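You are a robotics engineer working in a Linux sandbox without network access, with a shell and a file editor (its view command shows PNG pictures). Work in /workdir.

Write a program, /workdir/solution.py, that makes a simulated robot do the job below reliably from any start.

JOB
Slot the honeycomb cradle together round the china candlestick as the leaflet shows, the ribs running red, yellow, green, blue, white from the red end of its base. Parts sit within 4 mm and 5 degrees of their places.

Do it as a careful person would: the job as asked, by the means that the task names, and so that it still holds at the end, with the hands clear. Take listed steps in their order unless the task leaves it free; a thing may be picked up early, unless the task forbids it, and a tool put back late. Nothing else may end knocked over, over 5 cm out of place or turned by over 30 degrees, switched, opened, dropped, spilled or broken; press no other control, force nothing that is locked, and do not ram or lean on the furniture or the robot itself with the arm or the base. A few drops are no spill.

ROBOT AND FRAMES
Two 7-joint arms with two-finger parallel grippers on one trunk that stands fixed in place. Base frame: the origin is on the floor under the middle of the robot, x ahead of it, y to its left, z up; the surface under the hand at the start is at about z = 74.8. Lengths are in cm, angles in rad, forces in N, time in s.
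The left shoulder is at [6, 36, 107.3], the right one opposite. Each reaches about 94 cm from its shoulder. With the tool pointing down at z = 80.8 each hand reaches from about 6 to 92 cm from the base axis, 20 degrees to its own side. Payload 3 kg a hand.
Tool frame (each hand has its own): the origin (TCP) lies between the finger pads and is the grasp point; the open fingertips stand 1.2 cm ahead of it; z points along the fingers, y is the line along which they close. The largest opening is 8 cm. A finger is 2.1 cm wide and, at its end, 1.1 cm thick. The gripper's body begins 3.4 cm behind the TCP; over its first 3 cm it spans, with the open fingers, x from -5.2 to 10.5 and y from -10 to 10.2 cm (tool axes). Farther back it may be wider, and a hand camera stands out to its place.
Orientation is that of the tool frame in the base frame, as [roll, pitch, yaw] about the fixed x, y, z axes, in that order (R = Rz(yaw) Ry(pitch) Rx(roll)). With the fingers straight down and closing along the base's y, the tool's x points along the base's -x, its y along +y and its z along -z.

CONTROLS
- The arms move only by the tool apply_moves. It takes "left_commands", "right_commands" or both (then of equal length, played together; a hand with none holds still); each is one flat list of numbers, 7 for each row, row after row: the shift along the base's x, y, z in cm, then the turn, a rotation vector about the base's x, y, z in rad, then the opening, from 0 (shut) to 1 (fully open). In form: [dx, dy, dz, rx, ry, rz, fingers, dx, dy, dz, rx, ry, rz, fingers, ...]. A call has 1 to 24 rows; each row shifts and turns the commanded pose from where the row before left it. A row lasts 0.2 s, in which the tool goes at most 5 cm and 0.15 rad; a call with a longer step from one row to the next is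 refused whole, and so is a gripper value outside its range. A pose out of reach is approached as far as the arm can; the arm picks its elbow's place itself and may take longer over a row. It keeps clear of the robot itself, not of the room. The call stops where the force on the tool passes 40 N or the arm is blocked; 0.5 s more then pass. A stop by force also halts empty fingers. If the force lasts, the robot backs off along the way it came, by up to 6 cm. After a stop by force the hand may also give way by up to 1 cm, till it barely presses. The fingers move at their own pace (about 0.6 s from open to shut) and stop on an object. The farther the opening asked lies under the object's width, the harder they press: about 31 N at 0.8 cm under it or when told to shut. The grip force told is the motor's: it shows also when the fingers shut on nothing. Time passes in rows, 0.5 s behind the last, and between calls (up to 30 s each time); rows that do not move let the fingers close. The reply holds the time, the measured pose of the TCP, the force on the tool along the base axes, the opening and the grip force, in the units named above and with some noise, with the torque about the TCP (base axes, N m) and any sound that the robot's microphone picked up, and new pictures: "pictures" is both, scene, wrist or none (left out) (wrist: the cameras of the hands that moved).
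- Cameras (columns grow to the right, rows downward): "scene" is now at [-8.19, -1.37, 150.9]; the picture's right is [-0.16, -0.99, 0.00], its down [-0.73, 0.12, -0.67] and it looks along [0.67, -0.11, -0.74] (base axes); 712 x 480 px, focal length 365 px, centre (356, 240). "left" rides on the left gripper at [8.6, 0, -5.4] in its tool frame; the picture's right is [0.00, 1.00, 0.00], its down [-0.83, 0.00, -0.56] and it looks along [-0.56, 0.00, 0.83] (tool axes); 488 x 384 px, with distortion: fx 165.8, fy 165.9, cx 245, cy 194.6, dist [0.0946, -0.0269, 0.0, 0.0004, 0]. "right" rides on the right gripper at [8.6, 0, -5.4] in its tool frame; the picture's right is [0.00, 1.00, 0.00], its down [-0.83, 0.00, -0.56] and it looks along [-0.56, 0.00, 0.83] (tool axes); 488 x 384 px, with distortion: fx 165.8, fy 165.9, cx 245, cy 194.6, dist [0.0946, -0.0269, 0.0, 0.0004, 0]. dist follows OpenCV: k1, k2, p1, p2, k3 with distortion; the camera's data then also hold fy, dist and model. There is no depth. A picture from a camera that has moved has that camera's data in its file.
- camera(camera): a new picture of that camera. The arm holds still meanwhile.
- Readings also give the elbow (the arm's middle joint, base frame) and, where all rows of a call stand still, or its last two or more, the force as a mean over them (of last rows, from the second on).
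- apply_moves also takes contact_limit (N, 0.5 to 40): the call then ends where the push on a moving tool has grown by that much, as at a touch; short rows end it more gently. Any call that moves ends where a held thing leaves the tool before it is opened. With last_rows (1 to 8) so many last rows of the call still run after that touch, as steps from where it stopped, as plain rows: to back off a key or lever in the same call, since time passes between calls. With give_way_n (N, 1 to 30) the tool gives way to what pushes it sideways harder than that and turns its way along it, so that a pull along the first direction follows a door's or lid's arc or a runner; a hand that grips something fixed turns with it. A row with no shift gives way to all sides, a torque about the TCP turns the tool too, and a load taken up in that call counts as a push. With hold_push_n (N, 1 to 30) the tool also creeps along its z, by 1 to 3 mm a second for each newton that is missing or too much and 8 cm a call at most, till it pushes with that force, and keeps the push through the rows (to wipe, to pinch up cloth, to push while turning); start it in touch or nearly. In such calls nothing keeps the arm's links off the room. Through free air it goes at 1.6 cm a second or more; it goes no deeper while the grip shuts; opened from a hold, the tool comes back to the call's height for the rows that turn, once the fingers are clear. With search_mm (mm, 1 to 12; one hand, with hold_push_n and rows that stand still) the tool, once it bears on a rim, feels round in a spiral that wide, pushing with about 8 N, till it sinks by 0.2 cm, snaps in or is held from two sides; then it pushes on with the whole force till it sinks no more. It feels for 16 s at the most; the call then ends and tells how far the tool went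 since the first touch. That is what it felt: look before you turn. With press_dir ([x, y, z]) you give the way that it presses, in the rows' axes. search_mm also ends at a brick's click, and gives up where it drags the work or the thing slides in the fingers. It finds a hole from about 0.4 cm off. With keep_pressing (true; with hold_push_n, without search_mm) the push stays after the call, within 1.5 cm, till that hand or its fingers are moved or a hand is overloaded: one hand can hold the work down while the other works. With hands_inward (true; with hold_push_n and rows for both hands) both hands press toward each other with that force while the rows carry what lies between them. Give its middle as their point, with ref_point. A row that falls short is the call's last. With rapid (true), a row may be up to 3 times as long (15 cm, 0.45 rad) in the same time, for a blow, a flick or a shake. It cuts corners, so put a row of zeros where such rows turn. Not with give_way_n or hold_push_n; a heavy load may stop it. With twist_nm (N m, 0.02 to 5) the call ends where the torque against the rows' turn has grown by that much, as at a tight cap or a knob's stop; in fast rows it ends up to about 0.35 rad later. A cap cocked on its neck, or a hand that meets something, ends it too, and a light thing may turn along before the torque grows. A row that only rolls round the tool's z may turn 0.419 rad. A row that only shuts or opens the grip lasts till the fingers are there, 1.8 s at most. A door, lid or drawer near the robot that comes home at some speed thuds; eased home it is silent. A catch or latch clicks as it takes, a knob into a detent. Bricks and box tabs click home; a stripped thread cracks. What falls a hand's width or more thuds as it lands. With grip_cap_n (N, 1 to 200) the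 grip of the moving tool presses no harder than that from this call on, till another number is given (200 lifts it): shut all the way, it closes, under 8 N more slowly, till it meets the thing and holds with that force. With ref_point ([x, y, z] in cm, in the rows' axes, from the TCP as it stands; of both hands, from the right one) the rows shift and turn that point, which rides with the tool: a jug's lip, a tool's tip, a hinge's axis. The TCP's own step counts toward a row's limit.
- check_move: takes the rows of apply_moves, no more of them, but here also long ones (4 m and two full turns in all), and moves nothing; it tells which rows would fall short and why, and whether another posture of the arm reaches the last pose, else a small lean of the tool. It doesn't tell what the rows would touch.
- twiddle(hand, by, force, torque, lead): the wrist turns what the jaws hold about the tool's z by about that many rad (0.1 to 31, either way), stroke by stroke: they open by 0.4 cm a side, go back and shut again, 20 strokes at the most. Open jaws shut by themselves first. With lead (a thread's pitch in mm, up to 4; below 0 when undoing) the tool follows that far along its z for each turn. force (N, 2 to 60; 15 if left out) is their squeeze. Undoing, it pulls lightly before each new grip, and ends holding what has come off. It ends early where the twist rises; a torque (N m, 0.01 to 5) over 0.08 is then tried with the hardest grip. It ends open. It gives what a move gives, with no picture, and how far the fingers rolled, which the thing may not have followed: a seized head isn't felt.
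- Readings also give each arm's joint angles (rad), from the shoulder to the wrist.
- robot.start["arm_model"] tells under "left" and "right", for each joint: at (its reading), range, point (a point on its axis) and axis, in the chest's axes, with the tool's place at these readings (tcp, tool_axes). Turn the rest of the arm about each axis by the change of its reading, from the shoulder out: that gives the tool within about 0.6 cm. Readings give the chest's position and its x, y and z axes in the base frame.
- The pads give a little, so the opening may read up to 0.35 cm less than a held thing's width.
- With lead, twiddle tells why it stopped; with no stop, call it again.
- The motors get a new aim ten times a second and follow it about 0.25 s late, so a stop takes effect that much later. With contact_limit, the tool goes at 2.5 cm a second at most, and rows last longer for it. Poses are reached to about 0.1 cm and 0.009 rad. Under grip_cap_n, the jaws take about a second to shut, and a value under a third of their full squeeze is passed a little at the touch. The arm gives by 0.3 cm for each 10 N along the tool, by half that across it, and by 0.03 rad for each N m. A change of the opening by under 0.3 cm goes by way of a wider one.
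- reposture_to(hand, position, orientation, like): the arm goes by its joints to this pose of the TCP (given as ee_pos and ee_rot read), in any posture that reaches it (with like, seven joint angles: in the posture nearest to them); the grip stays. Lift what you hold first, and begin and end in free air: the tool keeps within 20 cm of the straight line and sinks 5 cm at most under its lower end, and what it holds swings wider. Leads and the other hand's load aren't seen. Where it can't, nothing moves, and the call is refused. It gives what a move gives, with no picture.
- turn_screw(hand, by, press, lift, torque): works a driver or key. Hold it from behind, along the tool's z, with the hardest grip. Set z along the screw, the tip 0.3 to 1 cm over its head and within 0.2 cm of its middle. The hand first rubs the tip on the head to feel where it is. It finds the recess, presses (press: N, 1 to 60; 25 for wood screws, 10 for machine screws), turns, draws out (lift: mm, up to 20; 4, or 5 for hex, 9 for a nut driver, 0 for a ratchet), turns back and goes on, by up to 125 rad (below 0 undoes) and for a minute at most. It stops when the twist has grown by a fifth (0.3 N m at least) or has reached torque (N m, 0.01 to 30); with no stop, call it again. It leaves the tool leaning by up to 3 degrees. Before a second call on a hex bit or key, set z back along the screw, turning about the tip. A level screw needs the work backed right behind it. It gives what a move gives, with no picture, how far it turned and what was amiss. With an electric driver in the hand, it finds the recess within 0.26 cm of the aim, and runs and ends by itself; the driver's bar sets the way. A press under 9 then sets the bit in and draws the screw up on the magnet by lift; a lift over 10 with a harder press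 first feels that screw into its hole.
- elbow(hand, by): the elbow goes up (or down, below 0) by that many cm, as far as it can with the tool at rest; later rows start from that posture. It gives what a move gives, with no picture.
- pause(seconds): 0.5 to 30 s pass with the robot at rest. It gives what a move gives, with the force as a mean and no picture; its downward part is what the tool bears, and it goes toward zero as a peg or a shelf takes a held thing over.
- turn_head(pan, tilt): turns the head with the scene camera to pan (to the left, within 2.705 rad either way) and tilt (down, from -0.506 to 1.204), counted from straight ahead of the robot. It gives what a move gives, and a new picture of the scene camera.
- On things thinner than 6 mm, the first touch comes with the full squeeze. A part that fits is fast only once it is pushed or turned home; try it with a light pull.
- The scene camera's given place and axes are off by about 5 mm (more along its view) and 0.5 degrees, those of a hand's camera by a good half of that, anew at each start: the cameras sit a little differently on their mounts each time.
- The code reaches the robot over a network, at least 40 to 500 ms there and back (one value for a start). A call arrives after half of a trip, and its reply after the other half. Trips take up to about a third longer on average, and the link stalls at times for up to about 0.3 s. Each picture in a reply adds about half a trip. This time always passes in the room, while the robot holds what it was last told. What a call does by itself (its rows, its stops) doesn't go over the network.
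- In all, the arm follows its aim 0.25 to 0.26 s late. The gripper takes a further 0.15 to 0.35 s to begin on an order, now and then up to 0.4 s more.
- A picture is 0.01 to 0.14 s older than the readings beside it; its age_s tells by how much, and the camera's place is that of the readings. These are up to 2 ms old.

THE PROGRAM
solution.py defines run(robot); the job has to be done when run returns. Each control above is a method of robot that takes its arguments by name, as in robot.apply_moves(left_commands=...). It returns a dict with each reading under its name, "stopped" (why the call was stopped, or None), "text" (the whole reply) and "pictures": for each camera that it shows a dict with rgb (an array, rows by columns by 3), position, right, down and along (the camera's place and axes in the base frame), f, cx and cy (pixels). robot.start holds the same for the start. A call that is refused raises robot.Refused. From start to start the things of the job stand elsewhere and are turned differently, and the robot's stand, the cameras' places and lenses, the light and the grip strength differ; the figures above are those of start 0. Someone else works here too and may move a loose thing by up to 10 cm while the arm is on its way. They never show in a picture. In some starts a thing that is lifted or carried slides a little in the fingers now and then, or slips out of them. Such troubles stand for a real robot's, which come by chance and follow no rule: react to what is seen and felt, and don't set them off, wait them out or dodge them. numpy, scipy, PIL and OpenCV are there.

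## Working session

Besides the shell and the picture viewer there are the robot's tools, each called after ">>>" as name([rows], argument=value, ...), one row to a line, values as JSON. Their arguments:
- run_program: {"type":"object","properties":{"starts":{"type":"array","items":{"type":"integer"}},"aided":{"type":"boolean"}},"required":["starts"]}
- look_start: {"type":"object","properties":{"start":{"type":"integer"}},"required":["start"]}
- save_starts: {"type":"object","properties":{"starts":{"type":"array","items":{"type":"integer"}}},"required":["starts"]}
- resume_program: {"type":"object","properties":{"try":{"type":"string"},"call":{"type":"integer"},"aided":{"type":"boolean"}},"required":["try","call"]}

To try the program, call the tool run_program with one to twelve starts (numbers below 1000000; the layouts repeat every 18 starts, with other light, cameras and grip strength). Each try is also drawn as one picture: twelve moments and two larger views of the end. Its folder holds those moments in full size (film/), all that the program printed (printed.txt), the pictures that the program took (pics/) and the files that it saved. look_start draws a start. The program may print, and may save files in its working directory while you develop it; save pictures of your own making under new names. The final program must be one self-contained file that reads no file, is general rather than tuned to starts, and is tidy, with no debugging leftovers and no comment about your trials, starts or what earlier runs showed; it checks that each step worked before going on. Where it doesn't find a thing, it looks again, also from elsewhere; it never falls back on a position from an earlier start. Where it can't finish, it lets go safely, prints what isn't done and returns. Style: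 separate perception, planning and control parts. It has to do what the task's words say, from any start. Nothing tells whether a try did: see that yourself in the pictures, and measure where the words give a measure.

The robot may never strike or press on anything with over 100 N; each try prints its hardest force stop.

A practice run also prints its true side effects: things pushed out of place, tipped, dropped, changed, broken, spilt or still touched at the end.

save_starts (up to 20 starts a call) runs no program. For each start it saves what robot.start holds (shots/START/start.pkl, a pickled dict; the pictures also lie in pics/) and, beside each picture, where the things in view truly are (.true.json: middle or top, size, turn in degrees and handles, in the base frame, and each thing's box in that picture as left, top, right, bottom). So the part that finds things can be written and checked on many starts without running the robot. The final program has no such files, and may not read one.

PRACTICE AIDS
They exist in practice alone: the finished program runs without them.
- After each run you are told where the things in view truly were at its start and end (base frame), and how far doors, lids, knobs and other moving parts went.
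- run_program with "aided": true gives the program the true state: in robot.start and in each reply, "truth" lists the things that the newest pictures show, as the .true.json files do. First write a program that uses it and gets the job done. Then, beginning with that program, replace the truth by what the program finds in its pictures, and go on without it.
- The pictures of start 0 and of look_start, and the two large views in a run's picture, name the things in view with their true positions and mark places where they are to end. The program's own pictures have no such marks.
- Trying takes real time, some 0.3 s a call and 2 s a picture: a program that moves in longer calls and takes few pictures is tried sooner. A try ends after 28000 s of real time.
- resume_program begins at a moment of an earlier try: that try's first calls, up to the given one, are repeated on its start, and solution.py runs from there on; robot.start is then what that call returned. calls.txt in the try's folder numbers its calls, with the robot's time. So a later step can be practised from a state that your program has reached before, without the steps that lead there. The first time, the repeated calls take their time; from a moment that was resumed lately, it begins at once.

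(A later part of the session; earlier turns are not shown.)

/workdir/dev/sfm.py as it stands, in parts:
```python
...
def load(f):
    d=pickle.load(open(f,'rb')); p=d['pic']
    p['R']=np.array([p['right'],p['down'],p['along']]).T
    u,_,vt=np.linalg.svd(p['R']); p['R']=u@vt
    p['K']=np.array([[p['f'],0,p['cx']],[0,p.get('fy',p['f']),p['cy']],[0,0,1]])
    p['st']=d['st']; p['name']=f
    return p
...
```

```bash
cd /workdir; cat src/c_perception.py
```

```text
# ======================================================================================================
# Perception
# ======================================================================================================

HUES = {"card": (16, 37, 0.38), "red": (-14, 12, 0.4), "yellow": (40, 65, 0.42), "green": (100, 168, 0.24),
        "china": (174, 206, 0.16), "blue": (208, 245, 0.34)}  # from, to, least saturation
STANDING_PLAY = (0.4, 0.4, 0.08, 0.01, 0.003, 0.03)  # cm along and rad about the axes of a part that stands free
SURE = 0.08  # the support from which a part counts as seen
DEBUG = None


class View:
    """A picture, and the place that it was taken from."""

    def __init__(self, picture, tool=None, opening=8.0, mount=None):
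        self.lens = np.array([[picture["f"], 0, picture["cx"]], [0, picture.get("fy", picture["f"]), picture["cy"]],
                              [0, 0, 1]])
        self.distortion = np.asarray(picture.get("dist", np.zeros(5)), float)
        axes = np.transpose([picture["right"], picture["down"], picture["along"]])
        self.camera = make_pose(picture["position"], Rotation.from_matrix(axes).as_matrix())
        self.tool = tool
        rgb = np.asarray(picture["rgb"], np.float32) + 1
        self.free = np.ones(rgb.shape[:2], np.uint8)
        if tool is not None:
            self._mask_gripper(opening)
        if mount is not None:
            self.camera = tool @ mount
        plain = rgb[(rgb.min(2) > 0.7 * rgb.max(2)) & (rgb.max(2) > 60) & (rgb.max(2) < 245)]
        cast = np.median(plain / plain.mean(1, keepdims=True), axis=0) if len(plain) > 100 else np.ones(3)
        self.image = (rgb / cast).astype(np.float32)
        self.tones = np.log(cv2.GaussianBlur(self.image, (0, 0), 0.6) + 25)

    def _mask_gripper(self, opening):
        for box in finger_boxes(self.tool, opening):
            corners = box[:3] + (np.array(list(itertools.product((-1, 1), repeat=3))) * box[3:6]) @ box[6:].reshape(3, 3)
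            cv2.fillConvexPoly(self.free, cv2.convexHull(self.pixels(corners)[0].astype(np.int32)), 0)
        self.free[int(self.lens[1, 2] + 0.72 * self.lens[1, 1]):] = 0
        self.free = cv2.erode(self.free, np.ones((11, 11), np.uint8), borderValue=0)

    @property
    def eye(self):
        return self.camera[:3, 3]

    def pixels(self, points):
        """Where points appear, and whether the picture shows that place."""
        local = (points - self.eye) @ self.camera[:3, :3]
        x, y = (local[..., i] / np.maximum(local[..., 2], 1e-3) for i in (0, 1))
        k1, k2, p1, p2, k3 = self.distortion
        r2 = np.minimum(x * x + y * y, 3.3)
        radial = 1 + r2 * (k1 + r2 * (k2 + r2 * k3))
        u = (x * radial + 2 * p1 * x * y + p2 * (r2 + 2 * x * x)) * self.lens[0, 0] + self.lens[0, 2]
        v = (y * radial + 2 * p2 * x * y + p1 * (r2 + 2 * y * y)) * self.lens[1, 1] + self.lens[1, 2]
        rows, columns = self.free.shape
        row, column = np.clip(v, 0, rows - 1).astype(int), np.clip(u, 0, columns - 1).astype(int)
        shown = (r2 < 3.3) & (local[..., 2] > 1) & (u > 0) & (v > 0) & (u < columns - 1) & (v < rows - 1)
        return np.stack([u, v], -1), shown & (self.free[row, column] > 0)

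    def tint(self, colour):
        """How far each pixel has this colour, from 0 to 1."""
        hue, saturation, value = cv2.split(cv2.cvtColor(self.image, cv2.COLOR_RGB2HSV))
        if colour == "white":
            return (saturation < 0.2) * np.clip(2 * value / np.median(value) - 2.4, 0, 1)
        low, high, least = HUES[colour]
        return (((hue - low) % 360 < high - low) & (saturation > least)).astype(np.float32)

    def rays(self, pixels):
        """Directions of pixels in the camera's frame."""
        flat = cv2.undistortPointsIter(np.reshape(pixels, (-1, 1, 2)).astype(float), self.lens, self.distortion,
                                       None, None, (3, 30, 1e-9))[:, 0]
        return unit(np.column_stack([flat, np.ones(len(flat))]))


def sample(image, pixels):
    return cv2.remap(image, pixels.astype(np.float32), None, cv2.INTER_LINEAR, borderMode=cv2.BORDER_REPLICATE)


def matched_rays(views):
    """Features seen in two views each, as the views' numbers and the rays in their cameras' frames."""
    sift, matcher, features = cv2.SIFT_create(contrastThreshold=0.012), cv2.BFMatcher(), []
    for view in views:
        grey = np.clip(view.image.mean(2) * 130 / np.mean(view.image), 0, 255).astype(np.uint8)
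        grey, free = (cv2.resize(image, None, fx=2, fy=2, interpolation=way)
                      for image, way in ((grey, cv2.INTER_CUBIC), (view.free, cv2.INTER_NEAREST)))
        points, codes = sift.detectAndCompute(grey, free)
        features.append((view.rays((np.array([p.pt for p in points]) + 0.25) / 2 - 0.5), codes))
    pairs = [(i, j, *features[i][0][best.queryIdx], *features[j][0][best.trainIdx])
             for i, j in itertools.combinations(range(len(views)), 2)
             if np.linalg.norm(views[i].eye - views[j].eye) > 2
             for best, second in matcher.knnMatch(features[i][1], features[j][1], k=2)
             if best.distance < 0.75 * second.distance]
    pairs = np.reshape(pairs, (-1, 8))
    return pairs[:, 0].astype(int), pairs[:, 1].astype(int), pairs[:, 2:5], pairs[:, 5:]


def calibrate(views):
    """The camera's pose on the tool, from the need that rays to the same feature meet.

    Returns it with the features' places."""
    first, second, rays_a, rays_b = matched_rays(views)
    tools = np.array([view.tool for view in views])
    nominal = inverse(views[0].tool) @ views[0].camera

    def mount(change):
        return nominal @ make_pose(change[:3], matrix(change[3:]))

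    def lines(change):
        cameras = tools @ mount(change)
        return [(cameras[i, :3, 3], np.einsum("nij,nj->ni", cameras[i, :3, :3], rays))
                for i, rays in ((first, rays_a), (second, rays_b))]

    def misses(change):
        (eye_a, a), (eye_b, b) = lines(change)
        plane_a, plane_b = np.cross(eye_b - eye_a, a), np.cross(eye_b - eye_a, b)
        return views[0].lens[0, 0] * (plane_a * b).sum(1) / np.sqrt((plane_a ** 2 + plane_b ** 2).sum(1))

    change = np.zeros(6)
    for tolerance in (10, 4, 2, 1.2):
        good = np.abs(misses(change)) < tolerance
        change = least_squares(lambda x: np.append(misses(x)[good], x * np.repeat((0.3, 15), 3)), change,
                               loss="cauchy", f_scale=tolerance / 4).x
    (eye_a, a), (eye_b, b) = lines(change)
    normal = np.cross(a, b)
    depth = (np.cross(eye_b - eye_a, b) * normal).sum(1) / np.maximum((normal ** 2).sum(1), 1e-9)
    good &= (np.linalg.norm(normal, axis=1) > 0.12) & (depth > 5)
    return mount(change), (eye_a + depth[:, None] * a)[good]


class EdgeScan:
    """How strongly the views show edges beside the visible edges of some parts, across each of them."""

    def __init__(self, parts, views, others, reach):
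        self.offsets = np.arange(-reach, reach + 0.1, 0.5)  # in pixels
        rows = [self._scan(part, view, [*parts, *others]) + (k, n)
                for k, part in enumerate(parts) for n, view in enumerate(views)]
        self.points, self.across, self.strength = (np.concatenate([row[i] for row in rows]) for i in range(3))
        self.part, self.view = (np.concatenate([np.full(len(row[0]), row[i]) for row in rows]) for i in (3, 4))

    def _scan(self, part, view, things):
        points, across = part.shape.edges(apply(inverse(part.pose), view.eye))
        points, across = apply(part.pose, points), across @ part.pose[:3, :3].T
        shown = view.pixels(points)[1]
        for thing in things:
            if not shown.any():
                break
            local = inverse(thing.pose)
            shown[shown] = ~thing.shape.hides(apply(local, points[shown]), apply(local, view.eye))
        points, across = points[shown], across[shown]
        if not len(points):
            return points, across, np.zeros((0, len(self.offsets)))
        at = view.pixels(points)[0]
        along = unit(view.pixels(points + 0.01 * np.cross(across, unit(points - view.eye)))[0] - at)
        normal = along[:, ::-1] * (1, -1)
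        pixels_per_cm = ((view.pixels(points + 0.01 * across)[0] - at) * normal).sum(1) * 100
        steps = np.arange(self.offsets[0] - 0.5, self.offsets[-1] + 0.6, 0.5)
        line = at[:, None] + steps[:, None] * normal[:, None]
        tones = np.mean([sample(view.tones, line + aside * along[:, None]) for aside in (-1.2, 0, 1.2)], axis=0)
        change = tones[:, 2:] - tones[:, :-2]
        change = np.linalg.norm(2 * change - change.mean(2, keepdims=True), axis=2)
        return points, across * pixels_per_cm[:, None], change / (change + 0.12)

    def levers(self, frame, rows=slice(None)):
        """Pixels that each point moves across its edge for a shift (cm) and a turn (rad) in a frame's axes."""
        across = self.across[rows] @ frame[:3, :3]
        return np.hstack([across, np.cross(apply(inverse(frame), self.points[rows]), across)])

    def score(self, moves):
        """The mean strength under the points when they are moved by so many pixels, for each column of moves."""
        cells = np.clip(np.rint((moves - self.offsets[0]) * 2), 0, len(self.offsets) - 1).astype(int)
        return np.take_along_axis(self.strength, cells, 1).mean(0)

    def nearest(self, within):
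        """For each point, the offset of the best edge near it and how much to trust that."""
        left, middle, right = self.strength[:, :-2], self.strength[:, 1:-1], self.strength[:, 2:]
        worth = middle * (middle > left) * (middle >= right) * np.exp(-0.5 * (self.offsets[1:-1] / within) ** 2)
        best = np.arange(len(worth)), worth.argmax(1)
        bend = np.minimum(left[best] + right[best] - 2 * middle[best], -1e-6)
        return self.offsets[1:-1][best[1]] + np.clip(0.25 * (left[best] - right[best]) / bend, -0.25, 0.25), worth[best]


def moved(pose, change):
    return pose @ make_pose(change[:3], matrix(change[3:]))


def adjust(groups, views, others, play, with_mounts=()):
    """Moves groups of parts, each as one body, till their edges lie on those in the views.

    play gives how far a group is expected to be off along and about the axes of its first part.  with_mounts
    lists sets of views from one hand, whose camera's pose on the tool is then adjusted too."""
    parts = [part for group in groups for part in group]
    group_of = np.array([k for k, group in enumerate(groups) for _ in group])
    bodies = len(groups) + len(with_mounts)
    stiffness = np.concatenate([1 / np.square(play)] * len(groups) + [np.repeat((4, 1e4), 3)] * len(with_mounts))
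    total = np.zeros(6 * bodies)
    for within in (1.5, 1.1, 0.8, 0.6):
        scan = EdgeScan(parts, views, others, 4)
        offsets, trust = scan.nearest(within)
        levers = np.zeros((len(offsets), bodies, 6))
        for k, group in enumerate(groups):
            rows = group_of[scan.part] == k
            levers[rows, k] = scan.levers(group[0].pose, rows)
        for k, shared in enumerate(with_mounts, len(groups)):
            for view in shared:
                rows = scan.view == views.index(view)
                levers[rows, k] = -scan.levers(view.camera, rows)
        levers, change = levers.reshape(len(offsets), 6 * bodies), np.zeros(6 * bodies)
        for _ in range(4):
            weights = 0.5 * trust / (1 + ((offsets - levers @ change) / (0.6 * within)) ** 2)
            change = np.linalg.solve(levers.T @ (weights[:, None] * levers) + np.diag(stiffness),
                                     levers.T @ (weights * offsets) - stiffness * total)
        total += change
        for group, step in zip(groups, change.reshape(-1, 6)):
            motion = moved(group[0].pose, step) @ inverse(group[0].pose)
            for part in group:
                part.pose = motion @ part.pose
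        for shared, step in zip(with_mounts, change.reshape(-1, 6)[len(groups):]):
            for view in shared:
                view.camera = moved(view.camera, step)


def slide_to_fit(parts, views, others, reach):
    """Moves parts as one body to where their edges fit best, within a reach along and about the first one's axes."""
    scan = EdgeScan(parts, views, others, 14)
    if not len(scan.points):
        return
    levers = scan.levers(parts[0].pose)[::1 + len(scan.points) // 1500]
    scan.strength = ndimage.gaussian_filter1d(scan.strength[::1 + len(scan.points) // 1500], 1.2, axis=1)
    counts = np.ceil(np.multiply(reach, np.sqrt(np.mean(levers ** 2, axis=0))) / 0.7).astype(int).clip(0, 8)
    changes = np.array(list(itertools.product(*(np.arange(-n, n + 1) * r / max(n, 1) for n, r in zip(counts, reach)))))
    scores = np.concatenate([scan.score(levers @ some.T) for some in np.array_split(changes, 1 + len(changes) // 500)])
    motion = moved(parts[0].pose, changes[scores.argmax()]) @ inverse(parts[0].pose)
    for part in parts:
        part.pose = motion @ part.pose


def evidence(part, views, others):
    """How much better the views show edges under the part's own than beside them, summed, and how much they show."""
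    scan = EdgeScan([part], views, others, 4)
    on_edge = np.abs(scan.offsets) < 0.6
    gain = scan.strength[:, on_edge].mean(1) - scan.strength[:, ~on_edge].mean(1)
    weights = np.minimum(np.linalg.norm(scan.across, axis=1) / 10, 1) ** 2
    return gain @ weights, weights.sum()


def support(part, views, others):
    """How well the views bear out a part's pose: about 0 where it is not."""
    gain, amount = evidence(part, views, others)
    return gain / (amount + 20)


def best_views(part, views, count=6):
    """The views that show the part largest."""
    points = apply(part.pose, part.shape.points[::7])
    sizes = [view.pixels(points)[1] @ np.linalg.norm(points - view.eye, axis=1) ** -2 for view in views]
    return [views[k] for k in np.argsort(sizes)[::-1][:count]]


class Chart:
    """A level plane above the bench, on which views are laid out as if seen from above."""
    CELL = 0.2

    def __init__(self, views, area, level):
        x, y = np.meshgrid(np.arange(*area[:2], self.CELL), np.arange(*area[2:], self.CELL))
        self.points, self.sheets = np.dstack([x, y, np.full_like(x, level)]).astype(np.float32), []
        for view in views:
            pixels, shown = view.pixels(self.points)
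            distance = np.linalg.norm(view.eye - self.points, axis=2)
            weight = ((view.eye[2] - level) / distance / np.maximum(distance / 22, 1)) ** 2
            weight *= cv2.erode(shown.astype(np.uint8), np.ones((5, 5), np.uint8))
            self.sheets.append((view, pixels.astype(np.float32), weight.astype(np.float32)))

    def share(self, colour):
        """The share of the views in which each place has this colour."""
        return (sum(weight * sample(view.tint(colour), pixels) for view, pixels, weight in self.sheets)
                / (sum(weight for *_, weight in self.sheets) + 1e-3))

    def vacant(self, parts):
        """Where none of the parts stands."""
        vacant = np.ones(self.points.shape[:2], np.float32)
        for part in parts:
            local, bounds = apply(inverse(part.pose), self.points)[..., :2], part.shape.bounds[:, :2]
            vacant[((local > bounds[0] - 1.2) & (local < bounds[1] + 1.2)).all(2)] = 0
        return vacant

    def grain(self):
        """For a heading, how much the edges in the views run along it (above 0) or across it (below 0)."""
        total = 0
        for view, pixels, weight in self.sheets:
            along_y, along_x = np.gradient(sample(view.tones, pixels), axis=(0, 1))
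            slope = along_x + 1j * along_y
            total = total - weight * (slope ** 2).sum(2) / ((np.abs(slope) ** 2).sum(2) + 0.01)
        total /= sum(weight for *_, weight in self.sheets) + 0.2
        return lambda yaw: (total * np.exp(-2j * np.radians(yaw))).real.astype(np.float32)

    def best_fits(self, layer, stencil, count):
        """The poses at which a stencil of weighted rectangles (x0, x1, y0, y1, weight) covers the most of a layer."""
        half = int(np.abs(np.array(stencil)[:, :4]).max() * 1.2 / self.CELL)
        x, y = np.meshgrid(*[np.arange(-half, half + 1) * self.CELL] * 2)
        best, yaws = np.full(self.points.shape[:2], -np.inf), np.zeros(self.points.shape[:2])
        for yaw in range(0, 180, 3):
            cosine, sine = turn("z", yaw)[:2, 0]
            u, v = cosine * x + sine * y, cosine * y - sine * x
            patches = [((x0 < u) & (u < x1) & (y0 < v) & (v < y1), weight) for x0, x1, y0, y1, weight in stencil]
            kernel = sum(patch * np.float32(weight / patch.sum()) for patch, weight in patches)
            score = cv2.filter2D(layer(yaw), -1, kernel, borderType=cv2.BORDER_CONSTANT)
            yaws[score > best], best = yaw, np.maximum(score, best)
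        fits = []
        for _ in range(count):
            cell = np.unravel_index(best.argmax(), best.shape)
            fits.append(shift(*self.points[cell]) @ turn("z", yaws[cell]))
            local = np.abs(apply(inverse(fits[-1]), self.points))
            best[(local[..., 0] < 4) & (local[..., 1] < 1.2)] = -np.inf
        return fits


def rim_stencil(kind):
    """Edges run along the sides of a board's rim, and across it at its ends and in its cells."""
    half, height = BOARD[kind]
    spans = np.sort([x for x, z in outline(kind, "") if z == height]).reshape(-1, 2)
    strips = [(x0, x1, y - wide, y + wide, weight / len(spans)) for x0, x1 in spans for y, wide, weight in
              ((0.5, 0.15, 1), (-0.5, 0.15, 1), (0, 0.2, -1), (1.15, 0.25, -0.3), (-1.15, 0.25, -0.3))]
    return strips + [(x - 0.2, x + 0.2, -0.5, 0.5, -min(0.2, 1.2 / spans.size)) for x in spans.ravel()]


def find_base(views, area):
    """The base: a large plain sheet of card with a red patch at one end."""
    chart = Chart(views, area, BASE_LEVEL)
    card, red = chart.share("card"), chart.share("red")
    plain = cv2.erode(card, np.ones((3, 3), np.uint8))
    pose = chart.best_fits(lambda yaw: plain, [(-11, 11, -8.5, 8.5, 1), (-14.5, 14.5, 11, 14, -0.2),
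                                               (-14.5, 14.5, -14, -11, -0.2), (-14.5, 14.5, -8.5, 8.5, 0.5)], 1)[0]
    local = apply(inverse(pose), chart.points)
    inside = (np.abs(local[..., 0]) < 17) & (np.abs(local[..., 1]) < 4.5)
    patch = inside & (red > 0.5) & (np.abs(local[..., 0]) > 9)
    if card[inside].mean() < 0.6 or patch.sum() * chart.CELL ** 2 < 5:
        return None
    x, y, _ = np.median(local[patch], axis=0)
    return Part("base", pose=pose @ shift(x - 13 * np.sign(x), y) @ turn("z", 180 * (x > 0)), seated=True)


def proposals(part, views, level, area, known):
    """Poses at which the views may show a part like this one, upright on the bench or in a rack."""
    kind, colour = part.kind, part.colour
    if kind == "stick":
        chart = Chart(views, area, level + REST_LEVEL)
        china = chart.share("china")
        pose = chart.best_fits(lambda yaw: china, [(-11.5, 11.5, -1, 1, 1), (-13, 13, 3, 5, -0.3),
                                                   (-13, 13, -5, -3, -0.3)], 1)[0]
        return [pose, pose @ turn("z", 180)]
    half, height = BOARD[kind]
    poses = []
    for floor in (RACK_LEVEL, BENCH_LEVEL):
        chart = Chart(views, area, level + floor + height)
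        vacant = chart.vacant(known)
        if colour:
            tape = chart.share(colour) * vacant
            fits = chart.best_fits(lambda yaw: tape, [(TAPE[0], half, -0.5, 0.5, 1), (-half, -TAPE[0], -0.5, 0.5, 1),
                                                      (-5.5, 5.5, -0.5, 0.5, -1), (-8, 8, 1, 2, -2),
                                                      (-8, 8, -2, -1, -2)], 2)
        else:
            grain, card = chart.grain(), cv2.dilate(chart.share("card"), np.ones((7, 7), np.uint8)) ** 2 * vacant
            fits = chart.best_fits(lambda yaw: grain(yaw) * card, rim_stencil(kind), 8)
        poses += [raised(pose, -height) for pose in fits]
    return poses


def settle(part, views, others, reach=(1.0, 0.4, 0.0, 0.0, 0.0, 0.03)):
    """Fits a standing part to the views, and tells how well they bear it out."""
    views = best_views(part, views)
    slide_to_fit([part], views, others, reach)
    adjust([[part]], views, others, STANDING_PLAY)
    return support(part, views, others)


def still_there(part, view, others):
    trial = replace(part)
    adjust([[trial]], [view], others, STANDING_PLAY)
    if DEBUG: print('   still', round(support(trial, [view], others), 2))
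    return support(trial, [view], others) > 0.7 * SURE


def seat_error(part, seat, views, others):
    """A seated part's pose in its seat's frame, or None where the views do not show it there."""
    trial = replace(part, pose=seat)
    slide_to_fit([trial], views, others, (0.8, 0.3, 0.8, 0.0, 0.04, 0.0))
    adjust([[trial]], views, others, (0.4, 0.4, 0.4, 0.01, 0.03, 0.02))
    if DEBUG: print('   seat', part.name, (inverse(seat) @ trial.pose)[:3, 3], np.degrees(rotvec((inverse(seat) @ trial.pose)[:3, :3])), round(support(trial, views, others), 2))
    return inverse(seat) @ trial.pose if support(trial, views, others) > SURE else None


def find_parts(bench, views, area, wanted):
    """Gives a pose to each of the wanted parts that the views show, the best fits first."""
    def looks(part):
        return part.colour or part.kind

    for _, alike in itertools.groupby(sorted(wanted, key=looks), looks):
        alike, known = list(alike), bench.placed()
        guesses = [Part(kind, alike[0].colour, pose) for pose in proposals(alike[0], views, bench.level, area, known)
                   for kind in sorted({part.kind for part in alike})]
        scored = sorted(((settle(guess, views, known), guess) for guess in guesses), key=lambda pair: -pair[0])
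        for score, guess in scored:
            part = next((part for part in alike if part.pose is None and part.kind == guess.kind), None)
            if DEBUG: DEBUG.append((guess, score))
            if part and score > SURE and gap(guess.solid(), np.vstack([p.solid() for p in bench.placed()])) > -0.3:
                part.pose = guess.pose


def sort_ribs(bench, views):
    """Tells lower from upper ribs by their cut-outs.  In doubt, a rib is taken to be like those next to it."""
    ribs = [part for part in bench.parts if part.colour]

    def lowerness(rib):
        trials = [Part(kind, rib.colour, raised(rib.pose, BOARD[rib.kind][1] - BOARD[kind][1])) for kind in ("lower", "upper")]
        return np.subtract(*(evidence(trial, best_views(rib, views), bench.placed(rib))[0] for trial in trials))

    own = {rib: lowerness(rib) for rib in ribs}
    votes = {rib: own[rib] + 0.3 * sum(own[other] for other in ribs if other is not rib
                                       and np.linalg.norm(other.pose[:3, 3] - rib.pose[:3, 3]) < 8) for rib in ribs}
    if DEBUG: print('lowerness', np.array([sorted(own[r] for r in ribs if r.colour == c) for c in COLOURS]).T.round())
    for colour in COLOURS:
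        lower, upper = (rib for rib in ribs if rib.colour == colour)
        if votes[lower] < votes[upper]:
            lower.pose, upper.pose = raised(upper.pose, 0.2), raised(lower.pose, -0.2)


def likely_leaflet(bench):
    """A box round all the room behind the base in which the leaflet's board may stand."""
    return boxes(shift(*bench.spot(19, 0, BENCH_LEVEL)) @ turn("y", 27), (0, 12, -44, 13, 0, LEAFLET[1]))


def find_leaflet(cloud, bench):
    """A box round the leaflet's board, which is the steep plane that most features lie in, or None."""
    cloud = cloud[(np.abs(cloud - bench.spot(28, 0, 13)) < (24, 50, 14)).all(1)]
    for part in bench.placed():
        local = apply(inverse(part.pose), cloud)
        cloud = cloud[((local < part.shape.bounds[0] - 1) | (local > part.shape.bounds[1] + 1)).any(1)]
    if len(cloud) < 40:
        return None
    corners = cloud[np.random.default_rng(0).integers(len(cloud), size=(600, 3))]
    normals = unit(np.cross(corners[:, 1] - corners[:, 0], corners[:, 2] - corners[:, 0]))
    inliers = np.abs(cloud @ normals.T - (corners[:, 0] * normals).sum(1)) < 0.5
    inliers &= (np.abs(normals[:, 2]) < 0.7) & (np.abs(normals[:, 0]) > 0.4)
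    points = cloud[inliers[:, inliers.sum(0).argmax()]]
    if len(points) < 40:
        return None
    normal = np.linalg.svd(points - points.mean(0), full_matrices=False)[2][2]
    normal *= np.sign(normal[0])
    sideways = unit(np.cross((0, 0, 1), normal))
    upward = np.cross(normal, sideways)
    foot = points.mean(0) - upward * (points[:, 2].mean() - bench.level - BENCH_LEVEL) / upward[2]
    right, left = np.percentile((points - foot) @ sideways, (1, 99))
    unseen = max(LEAFLET[0] - (left - right) - 2.0, 3.0)
    if DEBUG: print(len(points), len(cloud), 'foot', foot, 'normal', normal, 'span', left - right, 'ends', foot + sideways * left, foot + sideways * right)
    return boxes(make_pose(foot, np.transpose([normal, sideways, upward])),
                 (-0.2, 3.0, right - unseen, left + unseen, 0, LEAFLET[1]))


def read_bench(bench, views):
    """Finds the parts in both hands' views, and fits the parts and the cameras' mounts to each other."""
    everything = [view for hand in HANDS for view in views[hand]]

    def find(*kinds):
        find_parts(bench, everything, bench.area, [p for p in bench.parts if p.kind in kinds and p.pose is None])

    def fit_all():
        adjust([[part] for part in bench.placed()], everything, [], (0.5, 0.5, 0.4, 0.01, 0.005, 0.03), views.values())

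    settle(bench.base, everything, [], (1.5, 1.5, 0.3, 0.0, 0.0, 0.05))
    find("stick", "lower", "upper")
    fit_all()
    if all(part.pose is not None for part in bench.parts if part.colour):
        sort_ribs(bench, everything)
    fit_all()
    find("wall")
    find("rail")
    fit_all()
```

```bash
cd /workdir; cat dev/util.py dev/data.py dev/logshow.py dev/elbow.py; ls runs; ls runs/008_start16; grep -n "plan\|=====" runs/008_start16/dev.txt | head -60
```

```text
from data import *
S=build()
KIND={'wall':'wall','lower':'lower','upper':'upper','rail':'rail','candlestick':'stick','cradle base':'base'}
def kind_of(t):
    for k,v in KIND.items():
        if k in t['name']: return v,(t['name'].split('-')[0] if 'taped' in t['name'] else '')
def truth_pose(t):
    c=t['centre']
    if 'cand' in t['name'] or 'base' in t['name']: return S.shift(*c)@S.turn('z',-90)
    return S.shift(c[0],c[1],c[2]-t['size'][2]/2)@S.turn('z',t['yaw'])
def truth_parts(R,upto=None,since=0):
    """truth of all things as of record number upto (positions persist when unseen)"""
    known=[]
    for r in R[since:upto]:
        for key in {kind_of(t) for t in r['truth'] or [] if kind_of(t)}:
            new=[S.Part(*key,truth_pose(t)) for t in r['truth'] if kind_of(t)==key]
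            old=[p for p in known if (p.kind,p.colour)==key]; n=2 if key[0] in('wall','rail') else 1
            old.sort(key=lambda p:-min(np.linalg.norm(p.pose[:3,3]-q.pose[:3,3]) for q in new))
            known=[p for p in known if (p.kind,p.colour)!=key]+new+old[:n-len(new)]
    return known
def overlay(view,parts,others=(),scale=3):
    im=cv2.resize(np.clip(view.image*1.15,0,255).astype(np.uint8),None,fx=scale,fy=scale,interpolation=cv2.INTER_CUBIC)
    sc=S.EdgeScan(parts,[view],others,1)
    for u,v in view.pixels(sc.points)[0]: cv2.circle(im,(int((u+.5)*scale),int((v+.5)*scale)),1,(0,255,255),-1)
    return im
"""Recorded pictures with the tool pose, opening and truth."""
import sys,pickle,cv2,numpy as np
from scipy.spatial.transform import Rotation
np.set_printoptions(suppress=True,linewidth=200,precision=2,legacy='1.25')
def records(run):
    L=pickle.load(open(f'/workdir/runs/{run}/log.pkl','rb')); st={}; out=[]
    for i,e in enumerate(L):
        st.update(e['reply'])
        for c,p in e['reply']['pictures'].items():
            r=dict(i=i,tag=e['tag'] or 'start',cam=c,pic=dict(p,rgb=cv2.imdecode(p['rgb'],1)),truth=e['reply'].get('truth'),tool=None,width=8)
            if c!='scene':
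                T=np.eye(4); T[:3,3]=st[c+'_ee_pos']; T[:3,:3]=Rotation.from_euler('xyz',st[c+'_ee_rot']).as_matrix(); r['tool']=T; r['width']=st[c+'_grip_width']
            out.append(r)
    return out
def build(*names):
    import types; m=types.ModuleType('sol'); sys.modules['sol']=m
    src='\n\n'.join(open(f'/workdir/src/{n}.py').read() for n in names or ('a_head','b_kit','c_perception','d_plan','e_control','f_job'))
    open('/tmp/sol_build.py','w').write(src); exec(compile(src,'/tmp/sol_build.py','exec'),m.__dict__); return m
RUNS=[f'008_start{s}' for s in (2,3,5,6,9,10,11,12,13,16)]+[f'007_start{s}' for s in (0,1,4,7,14,15)]
"""python3 dev/logshow.py run out scale cols tags|indices...   (tag or tag:n or tag:a-b)"""
import sys,pickle,cv2,numpy as np
def pictures(run):
    L=pickle.load(open(f'runs/{run}/log.pkl','rb')); out=[]
    for i,e in enumerate(L):
        for c,p in e['reply']['pictures'].items(): out.append((i,e['tag'],c,p))
    return out
def sheet(ims,out,scale,cols):
    H=max(i.shape[0] for i in ims);W=max(i.shape[1] for i in ims)
    ims=[cv2.copyMakeBorder(i,0,H-i.shape[0],0,W-i.shape[1],0) for i in ims]
    while len(ims)%cols: ims.append(np.zeros_like(ims[0]))
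    im=np.vstack([np.hstack(ims[r:r+cols]) for r in range(0,len(ims),cols)])
    cv2.imwrite(out,cv2.resize(im,None,fx=scale,fy=scale,interpolation=cv2.INTER_CUBIC if scale>1 else cv2.INTER_AREA)[...,::-1])
if __name__=='__main__':
    run,out,scale,cols=sys.argv[1:5]; P=pictures(run); sel=[]
    for a in sys.argv[5:]:
        if a.isdigit(): sel+=[p for p in P if p[0]==int(a)]; continue
        t,_,r=a.partition(':'); Q=[p for p in P if p[1]==t]
        if r: lo,_,hi=r.partition('-'); Q=Q[int(lo):int(hi or lo)+1]
        sel+=Q
    ims=[]
    for i,t,c,p in sel:
        im=cv2.imdecode(p['rgb'],1); cv2.putText(im,f'{i} {t} {c}',(4,14),0,0.45,(255,255,0),1); ims.append(im)
    sheet(ims,'v/'+out+'.png',float(scale),int(cols))
import sys; sys.path.insert(0,'/workdir/dev')
from util import *
def bend(hand,tool,swivel):
    reach=S.wrist_centre(hand,tool)-S.SHOULDER[hand]; d=np.linalg.norm(reach); f=reach/d
    up=S.matrix(-np.radians(swivel)*S.SIDE[hand]*f)@S.unit(np.array([0,0,1.])-f*f[2])
    ang=np.arccos(np.clip((39.3**2+d*d-32.66**2)/(2*39.3*d),-1,1))+np.radians(12.1)
    fore=np.cos(ang)*f-np.sin(ang)*up; under=-(np.sin(ang)*f+np.cos(ang)*up); z=tool[:3,2]
    return np.arctan2(z@under,z@fore),z@np.cross(f,up)*S.SIDE[hand]
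D=[]
for s in (2,3,5,6,9,10,11,12,13,16):
    for e in pickle.load(open(f'runs/008_start{s}/log.pkl','rb')):
        if e['call']!='apply_moves': continue
        h='left' if 'left_commands' in e['args'] else 'right'; o=e['reply']
        T=S.make_pose(o[h+'_ee_pos'],Rotation.from_euler('xyz',o[h+'_ee_rot']).as_matrix()); q=o[h+'_joint angles']
        D.append((h,T,np.arctan2(np.sin(q[5])*np.cos(q[4]),np.cos(q[5])),np.sin(q[5])*np.sin(q[4])*S.SIDE[h],q,s,e['tag']))
for sw in (-11,0,11,20):
    E=np.array([np.subtract(bend(h,T,sw),(a,b)) for h,T,a,b,*_ in D]); print(sw,np.percentile(E,[1,10,50,90,99],axis=0).T)
st=pickle.load(open('shots/0/start.pkl','rb')); print([j['range'] for j in st['arm_model']['left']['joints']] if 'joints' in st['arm_model']['left'] else st['arm_model']['left'].keys())
Q=np.array([np.multiply(d[4],[S.SIDE[d[0]],1,S.SIDE[d[0]],1,S.SIDE[d[0]],1,S.SIDE[d[0]]]) for d in D]); print(Q.min(0),Q.max(0))
A=np.array([(*bend(h,T,0),a,b,q[4]*S.SIDE[h],q[5],S.stretch(h,T)) for h,T,a,b,q,*_ in D])
print('corr out',np.corrcoef(A[:,1],A[:,3])[0,1])
for lo,hi in((-1,0),(0,.1),(.1,.2),(.2,.3),(.3,.4),(.4,.6),(.6,.9),(.9,2)):
    m=(A[:,0]>lo)&(A[:,0]<=hi)
    if m.any(): print(lo,hi,m.sum(),'q6',np.percentile(A[m,5],[0,5,50,95]),'|q5|',np.percentile(abs(A[m,4]),[50,95,100]))
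m=st['arm_model']['left']
for k in m: print(k,np.array(m[k]).round(2).tolist())
002_start0
003_start0
004_start0
004_start18
005_start10
005_start13
005_start17
005_start5
006_start1
006_start17
006_start2
006_start5
007_start0
007_start1
007_start14
007_start15
007_start4
007_start7
008_start10
008_start11
008_start12
008_start13
008_start16
008_start2
008_start3
008_start5
008_start6
008_start9
calls.txt
dev.txt
film
film.png
log.pkl
pics
printed.txt
solution.py
22:===== side wall
24:   plan left of 227 at [-2.25  0.    8.95] z [ 0.  0. -1.] yaw -90 -90 lean [-4. -0.] [0. 0.] cost 5.4 stretch 69.1 66.3
50:===== side wall
52:   plan left of 96 at [-2.25  0.    8.4 ] z [ 0.  0. -1.] yaw -90 -90 lean [-9.95 -0.  ] [0. 0.] cost 5.3 stretch 69.4 57.5
78:===== red lower rib
80:   plan left of 32 at [-7.25  0.    4.9 ] z [ 0.57  0.   -0.82] yaw -180 -180 lean [0. 0.] [0. 0.] cost 7.6 stretch 38.6 45.0
108:===== yellow lower rib
110:   plan left of 50 at [-7.25  0.    4.9 ] z [ 0.57  0.   -0.82] yaw -180 -180 lean [0. 0.] [0. 0.] cost 7.8 stretch 37.6 47.2
137:===== green lower rib
139:   plan left of 224 at [-7.25  0.    4.2 ] z [ 0.57  0.   -0.82] yaw -180 -180 lean [0. 0.] [0. 0.] cost 6.0 stretch 39.6 49.8
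165:===== blue lower rib
167:   plan left of 52 at [-7.25  0.    4.9 ] z [ 0.57  0.   -0.82] yaw -180 -180 lean [0. 0.] [0. 0.] cost 7.8 stretch 37.7 52.4
193:===== white lower rib
195:   plan left of 208 at [-7.25  0.    4.2 ] z [ 0.57  0.   -0.82] yaw -180 -180 lean [0. 0.] [0. 0.] cost 6.1 stretch 38.3 55.5
223:===== candlestick
227:   plan right of 1 at [0.2 0.  0.5] z [-0.  0. -1.] yaw 90 90 lean [0. 0.] [0. 0.] cost 2.6 stretch 67.7 63.5
252:===== red upper rib
254:   plan right of 66 at [0.   0.   4.95] z [ 0.  0. -1.] yaw 0 0 lean [0. 0.] [0. 0.] cost 3.9 stretch 53.2 68.3
280:===== yellow upper rib
282:   plan right of 190 at [0.   0.   4.95] z [ 0.  0. -1.] yaw 0 0 lean [0. 0.] [0. 0.] cost 3.8 stretch 52.2 65.8
311:===== green upper rib
313:   plan right of 296 at [0.   0.   4.95] z [ 0.  0. -1.] yaw 0 0 lean [0. 0.] [0. 0.] cost 3.8 stretch 52.7 63.4
341:===== blue upper rib
343:   plan right of 361 at [-7.25  0.    4.4 ] z [ 0.37  0.   -0.93] yaw 180 180 lean [0. 0.] [0. 0.] cost 5.2 stretch 41.3 49.0
417:===== white upper rib
461:===== top rail
494:   plan left of 62 at [-5.5  0.   3.7] z [ 0.17  0.   -0.98] yaw -90 -90 lean [0. 0.] [0. 0.] cost 7.3 stretch 65.0 61.5
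536:   plan left of 62 at [-5.5  0.   3.7] z [ 0.17  0.   -0.98] yaw -90 -90 lean [0. 0.] [0. 0.] cost 7.3 stretch 65.0 61.5
621:===== top rail
692:   plan left of 116 at [-5.5  0.   3.5] z [ 0.17  0.   -0.98] yaw -90 -90 lean [0. 0.] [0. 0.] cost 6.9 stretch 68.1 56.3
```

```bash
cd /workdir; sed -n 78,225p runs/008_start16/dev.txt | cut -c1-210 | awk 'NR<32 || NR>115'; grep "plan" runs/008_start3/dev.txt | cut -c1-200
```

```text
===== red lower rib
   before red lower rib off [0. 0. 0.] yaw 0.0 0 tilt 0 z [74.8, 79.8] 
   plan left of 32 at [-7.25  0.    4.9 ] z [ 0.57  0.   -0.82] yaw -180 -180 lean [0. 0.] [0. 0.] cost 7.6 stretch 38.6 45.0
  #117 155.2 l inspect n11 [58.91, 29.51, 84.51] F [-0.19, 0.58, 0.13] [0.03, 0.0, 0.0] w 7.96 0.0 q [ 2.2 -2.3  0.1 -0.9] 
  #120 157.6 l inspect n5 [58.87, 21.64, 84.49] F [0.34, -0.36, -0.1] [0.0, -0.01, -0.03] w 7.96 0.1 q [ 2.2 -2.1  0.1 -1. ] 
   inspect red lower rib off [0. 0. 0.] yaw 0.0 0 tilt 0 z [74.8, 79.8] 
  #123 160.3 l pre n4 [59.35, 25.73, 82.63] F [-0.5, -0.4, 0.7] [-0.04, -0.01, -0.03] w 1.78 0.0 q [ 2.2 -2.3  0.2 -0.8] 
  #124 161.9 l pre n4 [59.21, 25.74, 82.79] F [-0.02, 0.02, 0.21] [0.04, 0.01, -0.02] w 1.78 0.1 q [ 2.2 -2.3  0.2 -0.8] 
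  #125 163.2 l pre n3 [59.2, 25.69, 82.68] F [0.05, -0.18, -0.09] [0.01, -0.02, -0.03] w 1.78 0.1 q [ 2.2 -2.3  0.2 -0.8] 
   pre red lower rib off [0. 0. 0.] yaw 0.0 0 tilt 0 z [74.8, 79.8] 
  #127 165.5 l down n6 [59.33, 25.68, 79.67] F [-0.4, 0.0, 0.9] [0.04, -0.02, 0.01] w 1.78 0.0 q [ 2.2 -2.4  0.2 -0.7] 
   left 0.09
  #128 167.0 l grip n3 [59.33, 25.67, 79.66] F [0.12, 0.17, 0.03] [0.0, -0.01, -0.02] w 0.89 39.7 q [ 2.2 -2.4  0.2 -0.7] 
   held red lower rib off [-0.08  0.07  0.04] yaw 0.0 0 tilt 0 z [74.8, 79.8] 
  #130 169.1 l lift n5 [59.37, 25.73, 82.21] F [0.2, 1.0, 0.5] [0.0, 0.02, 0.01] w 0.89 39.6 q [ 2.2 -2.3  0.2 -0.8] 
   lift left 0.09
   lifted red lower rib off [-0.12  0.02 -0.01] yaw 0.0 0 tilt 0 z [77.3, 82.3] 
  #133 172.4 l carry n10 [61.05, 9.51, 92.1] F [0.59, -0.43, 0.11] [-0.01, 0.01, 0.05] w 0.89 40.4 q [ 2.2 -1.3  0.3 -1.5] 
  #134 174.0 l carry n4 [61.06, 9.52, 91.93] F [0.12, 0.3, -0.48] [-0.03, 0.01, 0.0] w 0.89 39.6 q [ 2.2 -1.4  0.3 -1.5] 
  #135 175.3 l carry n3 [61.05, 9.49, 91.95] F [0.25, 0.06, -0.11] [0.0, 0.0, -0.01] w 0.89 39.5 q [ 2.2 -1.4  0.3 -1.5] 
   hover red lower rib off [-0.1   0.02  0.05] yaw 0.0 0 tilt 0 z [87.1, 92.1] 
  #137 181.2 l insert n24 [61.08, 9.39, 82.75] F [1.9, 0.0, 4.0] [0.04, -0.14, -0.03] w 0.89 40.2 q [ 2.1 -1.8  0.3 -1.1] 
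  #138 183.0 l insert n4 [60.99, 9.46, 81.15] F [0.3, 0.2, 0.3] [-0.02, 0.01, 0.0] w 0.89 40.2 q [ 2.1 -1.8  0.3 -1.1] stopped in row 4 (left hand): the force on the tool changed by as much as was asked; the co
   above seat -0.05
   in red lower rib off [-0.04  0.05  0.15] yaw 0.0 0 tilt 1 z [76.3, 81.5] 
  #140 185.1 l release n3 [60.99, 9.46, 81.15] F [0.06, 0.07, 0.04] [0.0, 0.0, 0.04] w 1.78 0.1 q [ 2.1 -1.8  0.3 -1.1] 
  #141 187.7 l clear n9 [61.02, 9.41, 92.98] F [-0.2, -0.5, 0.5] [-0.01, 0.0, 0.0] w 1.78 0.1 q [ 2.2 -1.3  0.3 -1.6] 
  #143 192.5 l verify n15 [64.19, 3.32, 87.27] F [0.19, -0.34, 0.46] [0.01, 0.0, -0.03] w 8.0 0.0 q [ 1.5 -0.5  1.2 -0.7] 
  #146 194.9 l verify n5 [72.43, 3.32, 87.29] F [-0.1, 0.5, 0.1] [0.01, 0.01, 0.02] w 8.0 0.1 q [ 1.  -0.5  1.3 -0.9] 
   RESULT red lower rib off [-0.1  0.   0. ] yaw 0.0 0 tilt 0 z [76.3, 81.3] 
===== yellow lower rib
===== white lower rib
   before white lower rib off [0. 0. 0.] yaw 0.0 0 tilt 0 z [74.8, 79.8] 
   plan left of 208 at [-7.25  0.    4.2 ] z [ 0.57  0.   -0.82] yaw -180 -180 lean [0. 0.] [0. 0.] cost 6.1 stretch 38.3 55.5
  #244 340.0 l inspect n18 [58.92, 31.62, 84.38] F [0.04, 0.68, -0.5] [-0.01, -0.05, -0.02] w 7.98 0.1 q [ 2.3 -2.2  0.2 -1.2] 
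  #247 342.3 l inspect n5 [58.88, 24.96, 84.58] F [0.0, -0.41, 0.17] [0.02, 0.0, 0.02] w 7.98 0.1 q [ 2.3 -2.   0.3 -1.2] 
   inspect white lower rib off [0. 0. 0.] yaw 0.0 0 tilt 0 z [74.8, 79.8] 
  #250 345.4 l pre n4 [59.32, 28.9, 81.99] F [0.2, -0.6, -0.1] [-0.01, 0.03, -0.02] w 1.8 0.1 q [ 2.3 -2.2  0.3 -1.2] 
  #251 346.8 l pre n3 [59.19, 29.0, 81.97] F [-0.22, -0.07, 0.28] [-0.01, -0.01, -0.02] w 1.8 0.1 q [ 2.3 -2.2  0.3 -1.2] 
  #252 348.1 l pre n3 [59.3, 29.01, 82.06] F [-0.11, 0.24, -0.11] [0.01, 0.0, 0.0] w 1.8 0.0 q [ 2.3 -2.2  0.3 -1.2] 
   pre white lower rib off [0. 0. 0.] yaw 0.0 0 tilt 0 z [74.8, 79.8] 
  #254 350.5 l down n7 [59.2, 29.03, 79.02] F [0.1, 0.3, 0.0] [0.0, -0.03, 0.01] w 1.8 0.0 q [ 2.3 -2.3  0.4 -1.1] 
   left 0.06
  #255 352.3 l grip n3 [59.2, 29.02, 79.02] F [-0.04, 0.04, 0.21] [-0.02, -0.01, -0.03] w 0.92 39.1 q [ 2.3 -2.3  0.4 -1.1] 
   held white lower rib off [ 0.05 -0.03 -0.01] yaw 0.0 0 tilt 0 z [74.8, 79.8] 
  #257 354.3 l lift n5 [59.11, 28.97, 81.56] F [-0.9, -0.2, 0.1] [-0.02, 0.03, 0.01] w 0.92 39.9 q [ 2.3 -2.3  0.3 -1.2] 
   lift left 0.11
   lifted white lower rib off [ 0.04  0.02 -0.05] yaw 0.0 0 tilt 0 z [77.3, 82.4] 
  #260 358.6 l carry n15 [61.02, -8.43, 91.15] F [0.0, -0.59, -0.07] [0.01, 0.04, 0.02] w 0.92 40.1 q [ 1.8 -1.5  0.9 -1.4] 
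  #261 359.9 l carry n3 [61.11, -8.43, 91.34] F [-0.29, -0.11, -0.11] [0.02, 0.0, 0.02] w 0.92 39.9 q [ 1.8 -1.5  0.9 -1.5] 
  #262 361.3 l carry n3 [61.05, -8.52, 91.33] F [0.33, 0.13, -0.51] [-0.04, 0.01, 0.0] w 0.92 39.6 q [ 1.8 -1.5  0.9 -1.5] 
   hover white lower rib off [ 0.    0.01 -0.02] yaw 0.0 0 tilt 0 z [87.1, 92.1] 
  #264 367.1 l insert n24 [61.01, -8.51, 81.77] F [0.2, 0.4, -0.1] [-0.02, 0.01, -0.01] w 0.92 40.1 q [ 1.7 -1.7  0.8 -1.3] 
  #265 369.0 l insert n4 [61.0, -8.53, 80.48] F [-0.9, 0.4, 0.4] [-0.01, 0.0, 0.0] w 0.92 39.7 q [ 1.7 -1.7  0.8 -1.3] stopped in row 4 (left hand): the force on the tool changed by as much as was asked; the co
   above seat -0.02
   in white lower rib off [0.05 0.02 0.03] yaw 0.0 0 tilt 0 z [76.3, 81.3] 
  #267 371.2 l release n3 [61.11, -8.54, 80.5] F [-0.05, -0.22, -0.15] [0.02, 0.02, -0.01] w 1.79 0.0 q [ 1.7 -1.7  0.8 -1.3] 
  #268 373.7 l clear n9 [61.1, -8.47, 92.24] F [-0.1, -1.2, -0.5] [-0.02, 0.03, 0.02] w 1.79 0.0 q [ 1.8 -1.5  0.9 -1.5] 
  #270 377.5 l verify n11 [60.89, -13.07, 85.98] F [0.42, 0.1, -0.11] [0.0, 0.02, -0.03] w 7.94 0.0 q [ 1.  -1.2  1.6 -0.9] 
  #273 381.2 l verify n12 [64.79, -12.61, 89.96] F [-0.19, 0.12, -0.06] [0.01, -0.03, 0.01] w 7.94 0.2 q [ 1.1 -1.   1.3 -2.1] 
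   RESULT white lower rib off [0.1 0.  0. ] yaw 0.0 0 tilt 0 z [76.3, 81.3] 
===== candlestick
   before candlestick off [0. 0. 0.] yaw -9.0 -90 tilt 90 z [75.4, 81.2] 
  #276 387.5 l park n24 [36.94, 44.28, 109.98] F [-1.4, -0.3, 0.9] [0.07, 0.01, 0.0] w 7.94 0.1 q [ 2.6 -0.6  1.5  0.4] 
   plan left of 508 at [-2.25  0.    8.95] z [ 0.  0. -1.] yaw -90 -90 lean [0. 0.] [0. 0.] cost 4.4 stretch 61.1 57.5
   plan left of 252 at [-2.25  0.    8.4 ] z [ 0.  0. -1.] yaw -90 -90 lean [0. 0.] [0. 0.] cost 2.8 stretch 64.3 49.1
   plan left of 62 at [-7.25  0.    4.9 ] z [ 0.57  0.   -0.82] yaw -180 -180 lean [0. 0.] [0. 0.] cost 7.2 stretch 29.9 36.9
   plan left of 90 at [-7.25  0.    4.9 ] z [ 0.57  0.   -0.82] yaw -180 -180 lean [0. 0.] [0. 0.] cost 7.4 stretch 28.8 39.4
   plan left of 235 at [-7.25  0.    4.2 ] z [ 0.57  0.   -0.82] yaw -180 -180 lean [0. 0.] [0. 0.] cost 5.7 stretch 31.0 42.5
   plan left of 136 at [-7.25  0.    4.9 ] z [ 0.57  0.   -0.82] yaw -180 -180 lean [0. 0.] [0. 0.] cost 7.5 stretch 28.9 45.4
   plan left of 369 at [-7.25  0.    4.2 ] z [ 0.57  0.   -0.82] yaw -181 -180 lean [ 0. -4.] [0. 0.] cost 6.7 stretch 29.7 48.8
   plan right of 1 at [0.2 0.  0.5] z [-0.  0. -1.] yaw 90 90 lean [0. 0.] [0. 0.] cost 2.3 stretch 57.9 55.1
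   plan right of 104 at [0.   0.   4.95] z [ 0.  0. -1.] yaw 0 0 lean [0. 0.] [0. 0.] cost 3.6 stretch 43.5 60.5
   plan right of 338 at [0.   0.   4.95] z [ 0.  0. -1.] yaw 0 0 lean [0. 0.] [0. 0.] cost 3.5 stretch 42.3 57.7
   plan right of 520 at [0.   0.   4.95] z [ 0.  0. -1.] yaw 0 0 lean [0. 0.] [0. 0.] cost 3.4 stretch 42.9 55.0
   plan right of 518 at [-7.25  0.    4.4 ] z [ 0.37  0.   -0.93] yaw 180 180 lean [0. 0.] [0. 0.] cost 4.9 stretch 32.4 41.0
   plan right of 1144 at [0.  0.  4.4] z [ 0.  0. -1.] yaw 0 0 lean [0. 0.] [0. 0.] cost 1.9 stretch 42.6 50.3
   plan left of 262 at [5.5 0.  3.5] z [-0.17  0.   -0.98] yaw -174 -90 lean [0. 0.] [0. 0.] cost 6.2 stretch 38.9 62.2
   plan left of 262 at [5.5 0.  3.5] z [-0.17  0.   -0.98] yaw 6 -90 lean [0. 0.] [0. 0.] cost 6.6 stretch 38.9 52.3
```

```bash
cd /workdir; python3 dev/elbow.py; python3 - <<'E'
import pickle
L=pickle.load(open('runs/008_start16/log.pkl','rb'))
k=0
for e in L:
    if e['call']=='check_move' and 'fall short' in e['reply']['text']:
        print(e['reply']['text'][:900]); k+=1
        if k>2: break
E
```

```text
-11 [[-0.46 -0.3  -0.01  0.02  0.32]
 [-1.09 -0.41  0.17  0.63  1.05]]
0 [[-0.47 -0.32 -0.02  0.01  0.28]
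 [-1.25 -0.58  0.01  0.46  0.86]]
11 [[-0.49 -0.36 -0.03  0.01  0.24]
 [-1.39 -0.74 -0.13  0.29  0.67]]
20 [[-0.52 -0.4  -0.04  0.02  0.2 ]
 [-1.48 -0.86 -0.24  0.17  0.52]]
dict_keys(['at', 'range', 'point', 'axis', 'slides', 'tcp', 'tool_axes'])
[-2.73 -1.18 -2.49  0.76 -2.87 -0.59 -2.98] [2.57 1.46 2.85 2.88 2.88 1.71 2.49]
corr out 0.09331874176929812
-1 0 853 q6 [-0.58 -0.28  0.25  0.67] |q5| [1.98 2.71 2.88]
0 0.1 139 q6 [-0.57  0.18  0.48  0.85] |q5| [1.31 1.71 2.67]
0.1 0.2 174 q6 [-0.59 -0.1   0.51  0.95] |q5| [1.23 2.12 2.88]
0.2 0.3 105 q6 [0.28 0.38 0.65 0.96] |q5| [1.17 1.62 1.78]
0.3 0.4 87 q6 [0.36 0.39 0.62 1.06] |q5| [1.03 1.59 1.72]
0.4 0.6 245 q6 [0.42 0.46 0.55 1.03] |q5| [0.25 1.39 1.67]
0.6 0.9 511 q6 [0.6  0.62 0.85 1.09] |q5| [0.31 1.07 1.33]
0.9 2 575 q6 [0.91 0.93 1.15 1.5 ] |q5| [0.25 1.04 1.5 ]
at [0.21, -0.04, 0.09, 2.08, 0.0, 1.1, 0.3]
range [[-2.86, 2.86], [-1.73, 1.73], [-2.86, 2.86], [0.1, 3.04], [-2.86, 2.86], [-0.58, 3.12], [-3.65, 2.08]]
point [[6.0, 36.0, 0.0], [6.0, 36.0, 0.0], [4.66, 36.28, 31.57], [12.54, 33.84, 31.93], [48.85, 22.59, 22.05], [48.85, 22.59, 22.05], [57.26, 20.0, 11.35]]
axis [[0.0, 0.0, -1.0], [0.21, 0.98, 0.0], [0.04, -0.01, -1.0], [0.3, 0.96, 0.0], [-0.85, 0.26, 0.45], [0.29, 0.96, 0.0], [-0.0, 0.0, 1.0]]
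right hand would fall short: row 4, 5 (row 4: joint 5, 6 at its end (1 is at the shoulder); short by 9.2 cm and 0.0 rad; another posture of the arm reaches the last pose)
right hand would fall short: row 1, 2, 3 (row 1: joint 5, 6 at its end (1 is at the shoulder); short by 2.3 cm and 0.0 rad; another posture of the arm reaches the last pose)
right hand would fall short: row 1, 2, 3 (row 1: joint 5, 6 at its end (1 is at the shoulder); short by 2.3 cm and 0.0 rad; another posture of the arm reaches the last pose)Traceback (most recent call last):
  File "/workdir/dev/elbow.py", line 26, in <module>
    for k in m: print(k,np.array(m[k]).round(2).tolist())
                        ~~~~~~~~~~~~~~~~~~~~^^^
numpy._core._exceptions._UFuncOutputCastingError: Cannot cast ufunc 'multiply' output from dtype('float64') to dtype('bool') with casting rule 'same_kind'
```

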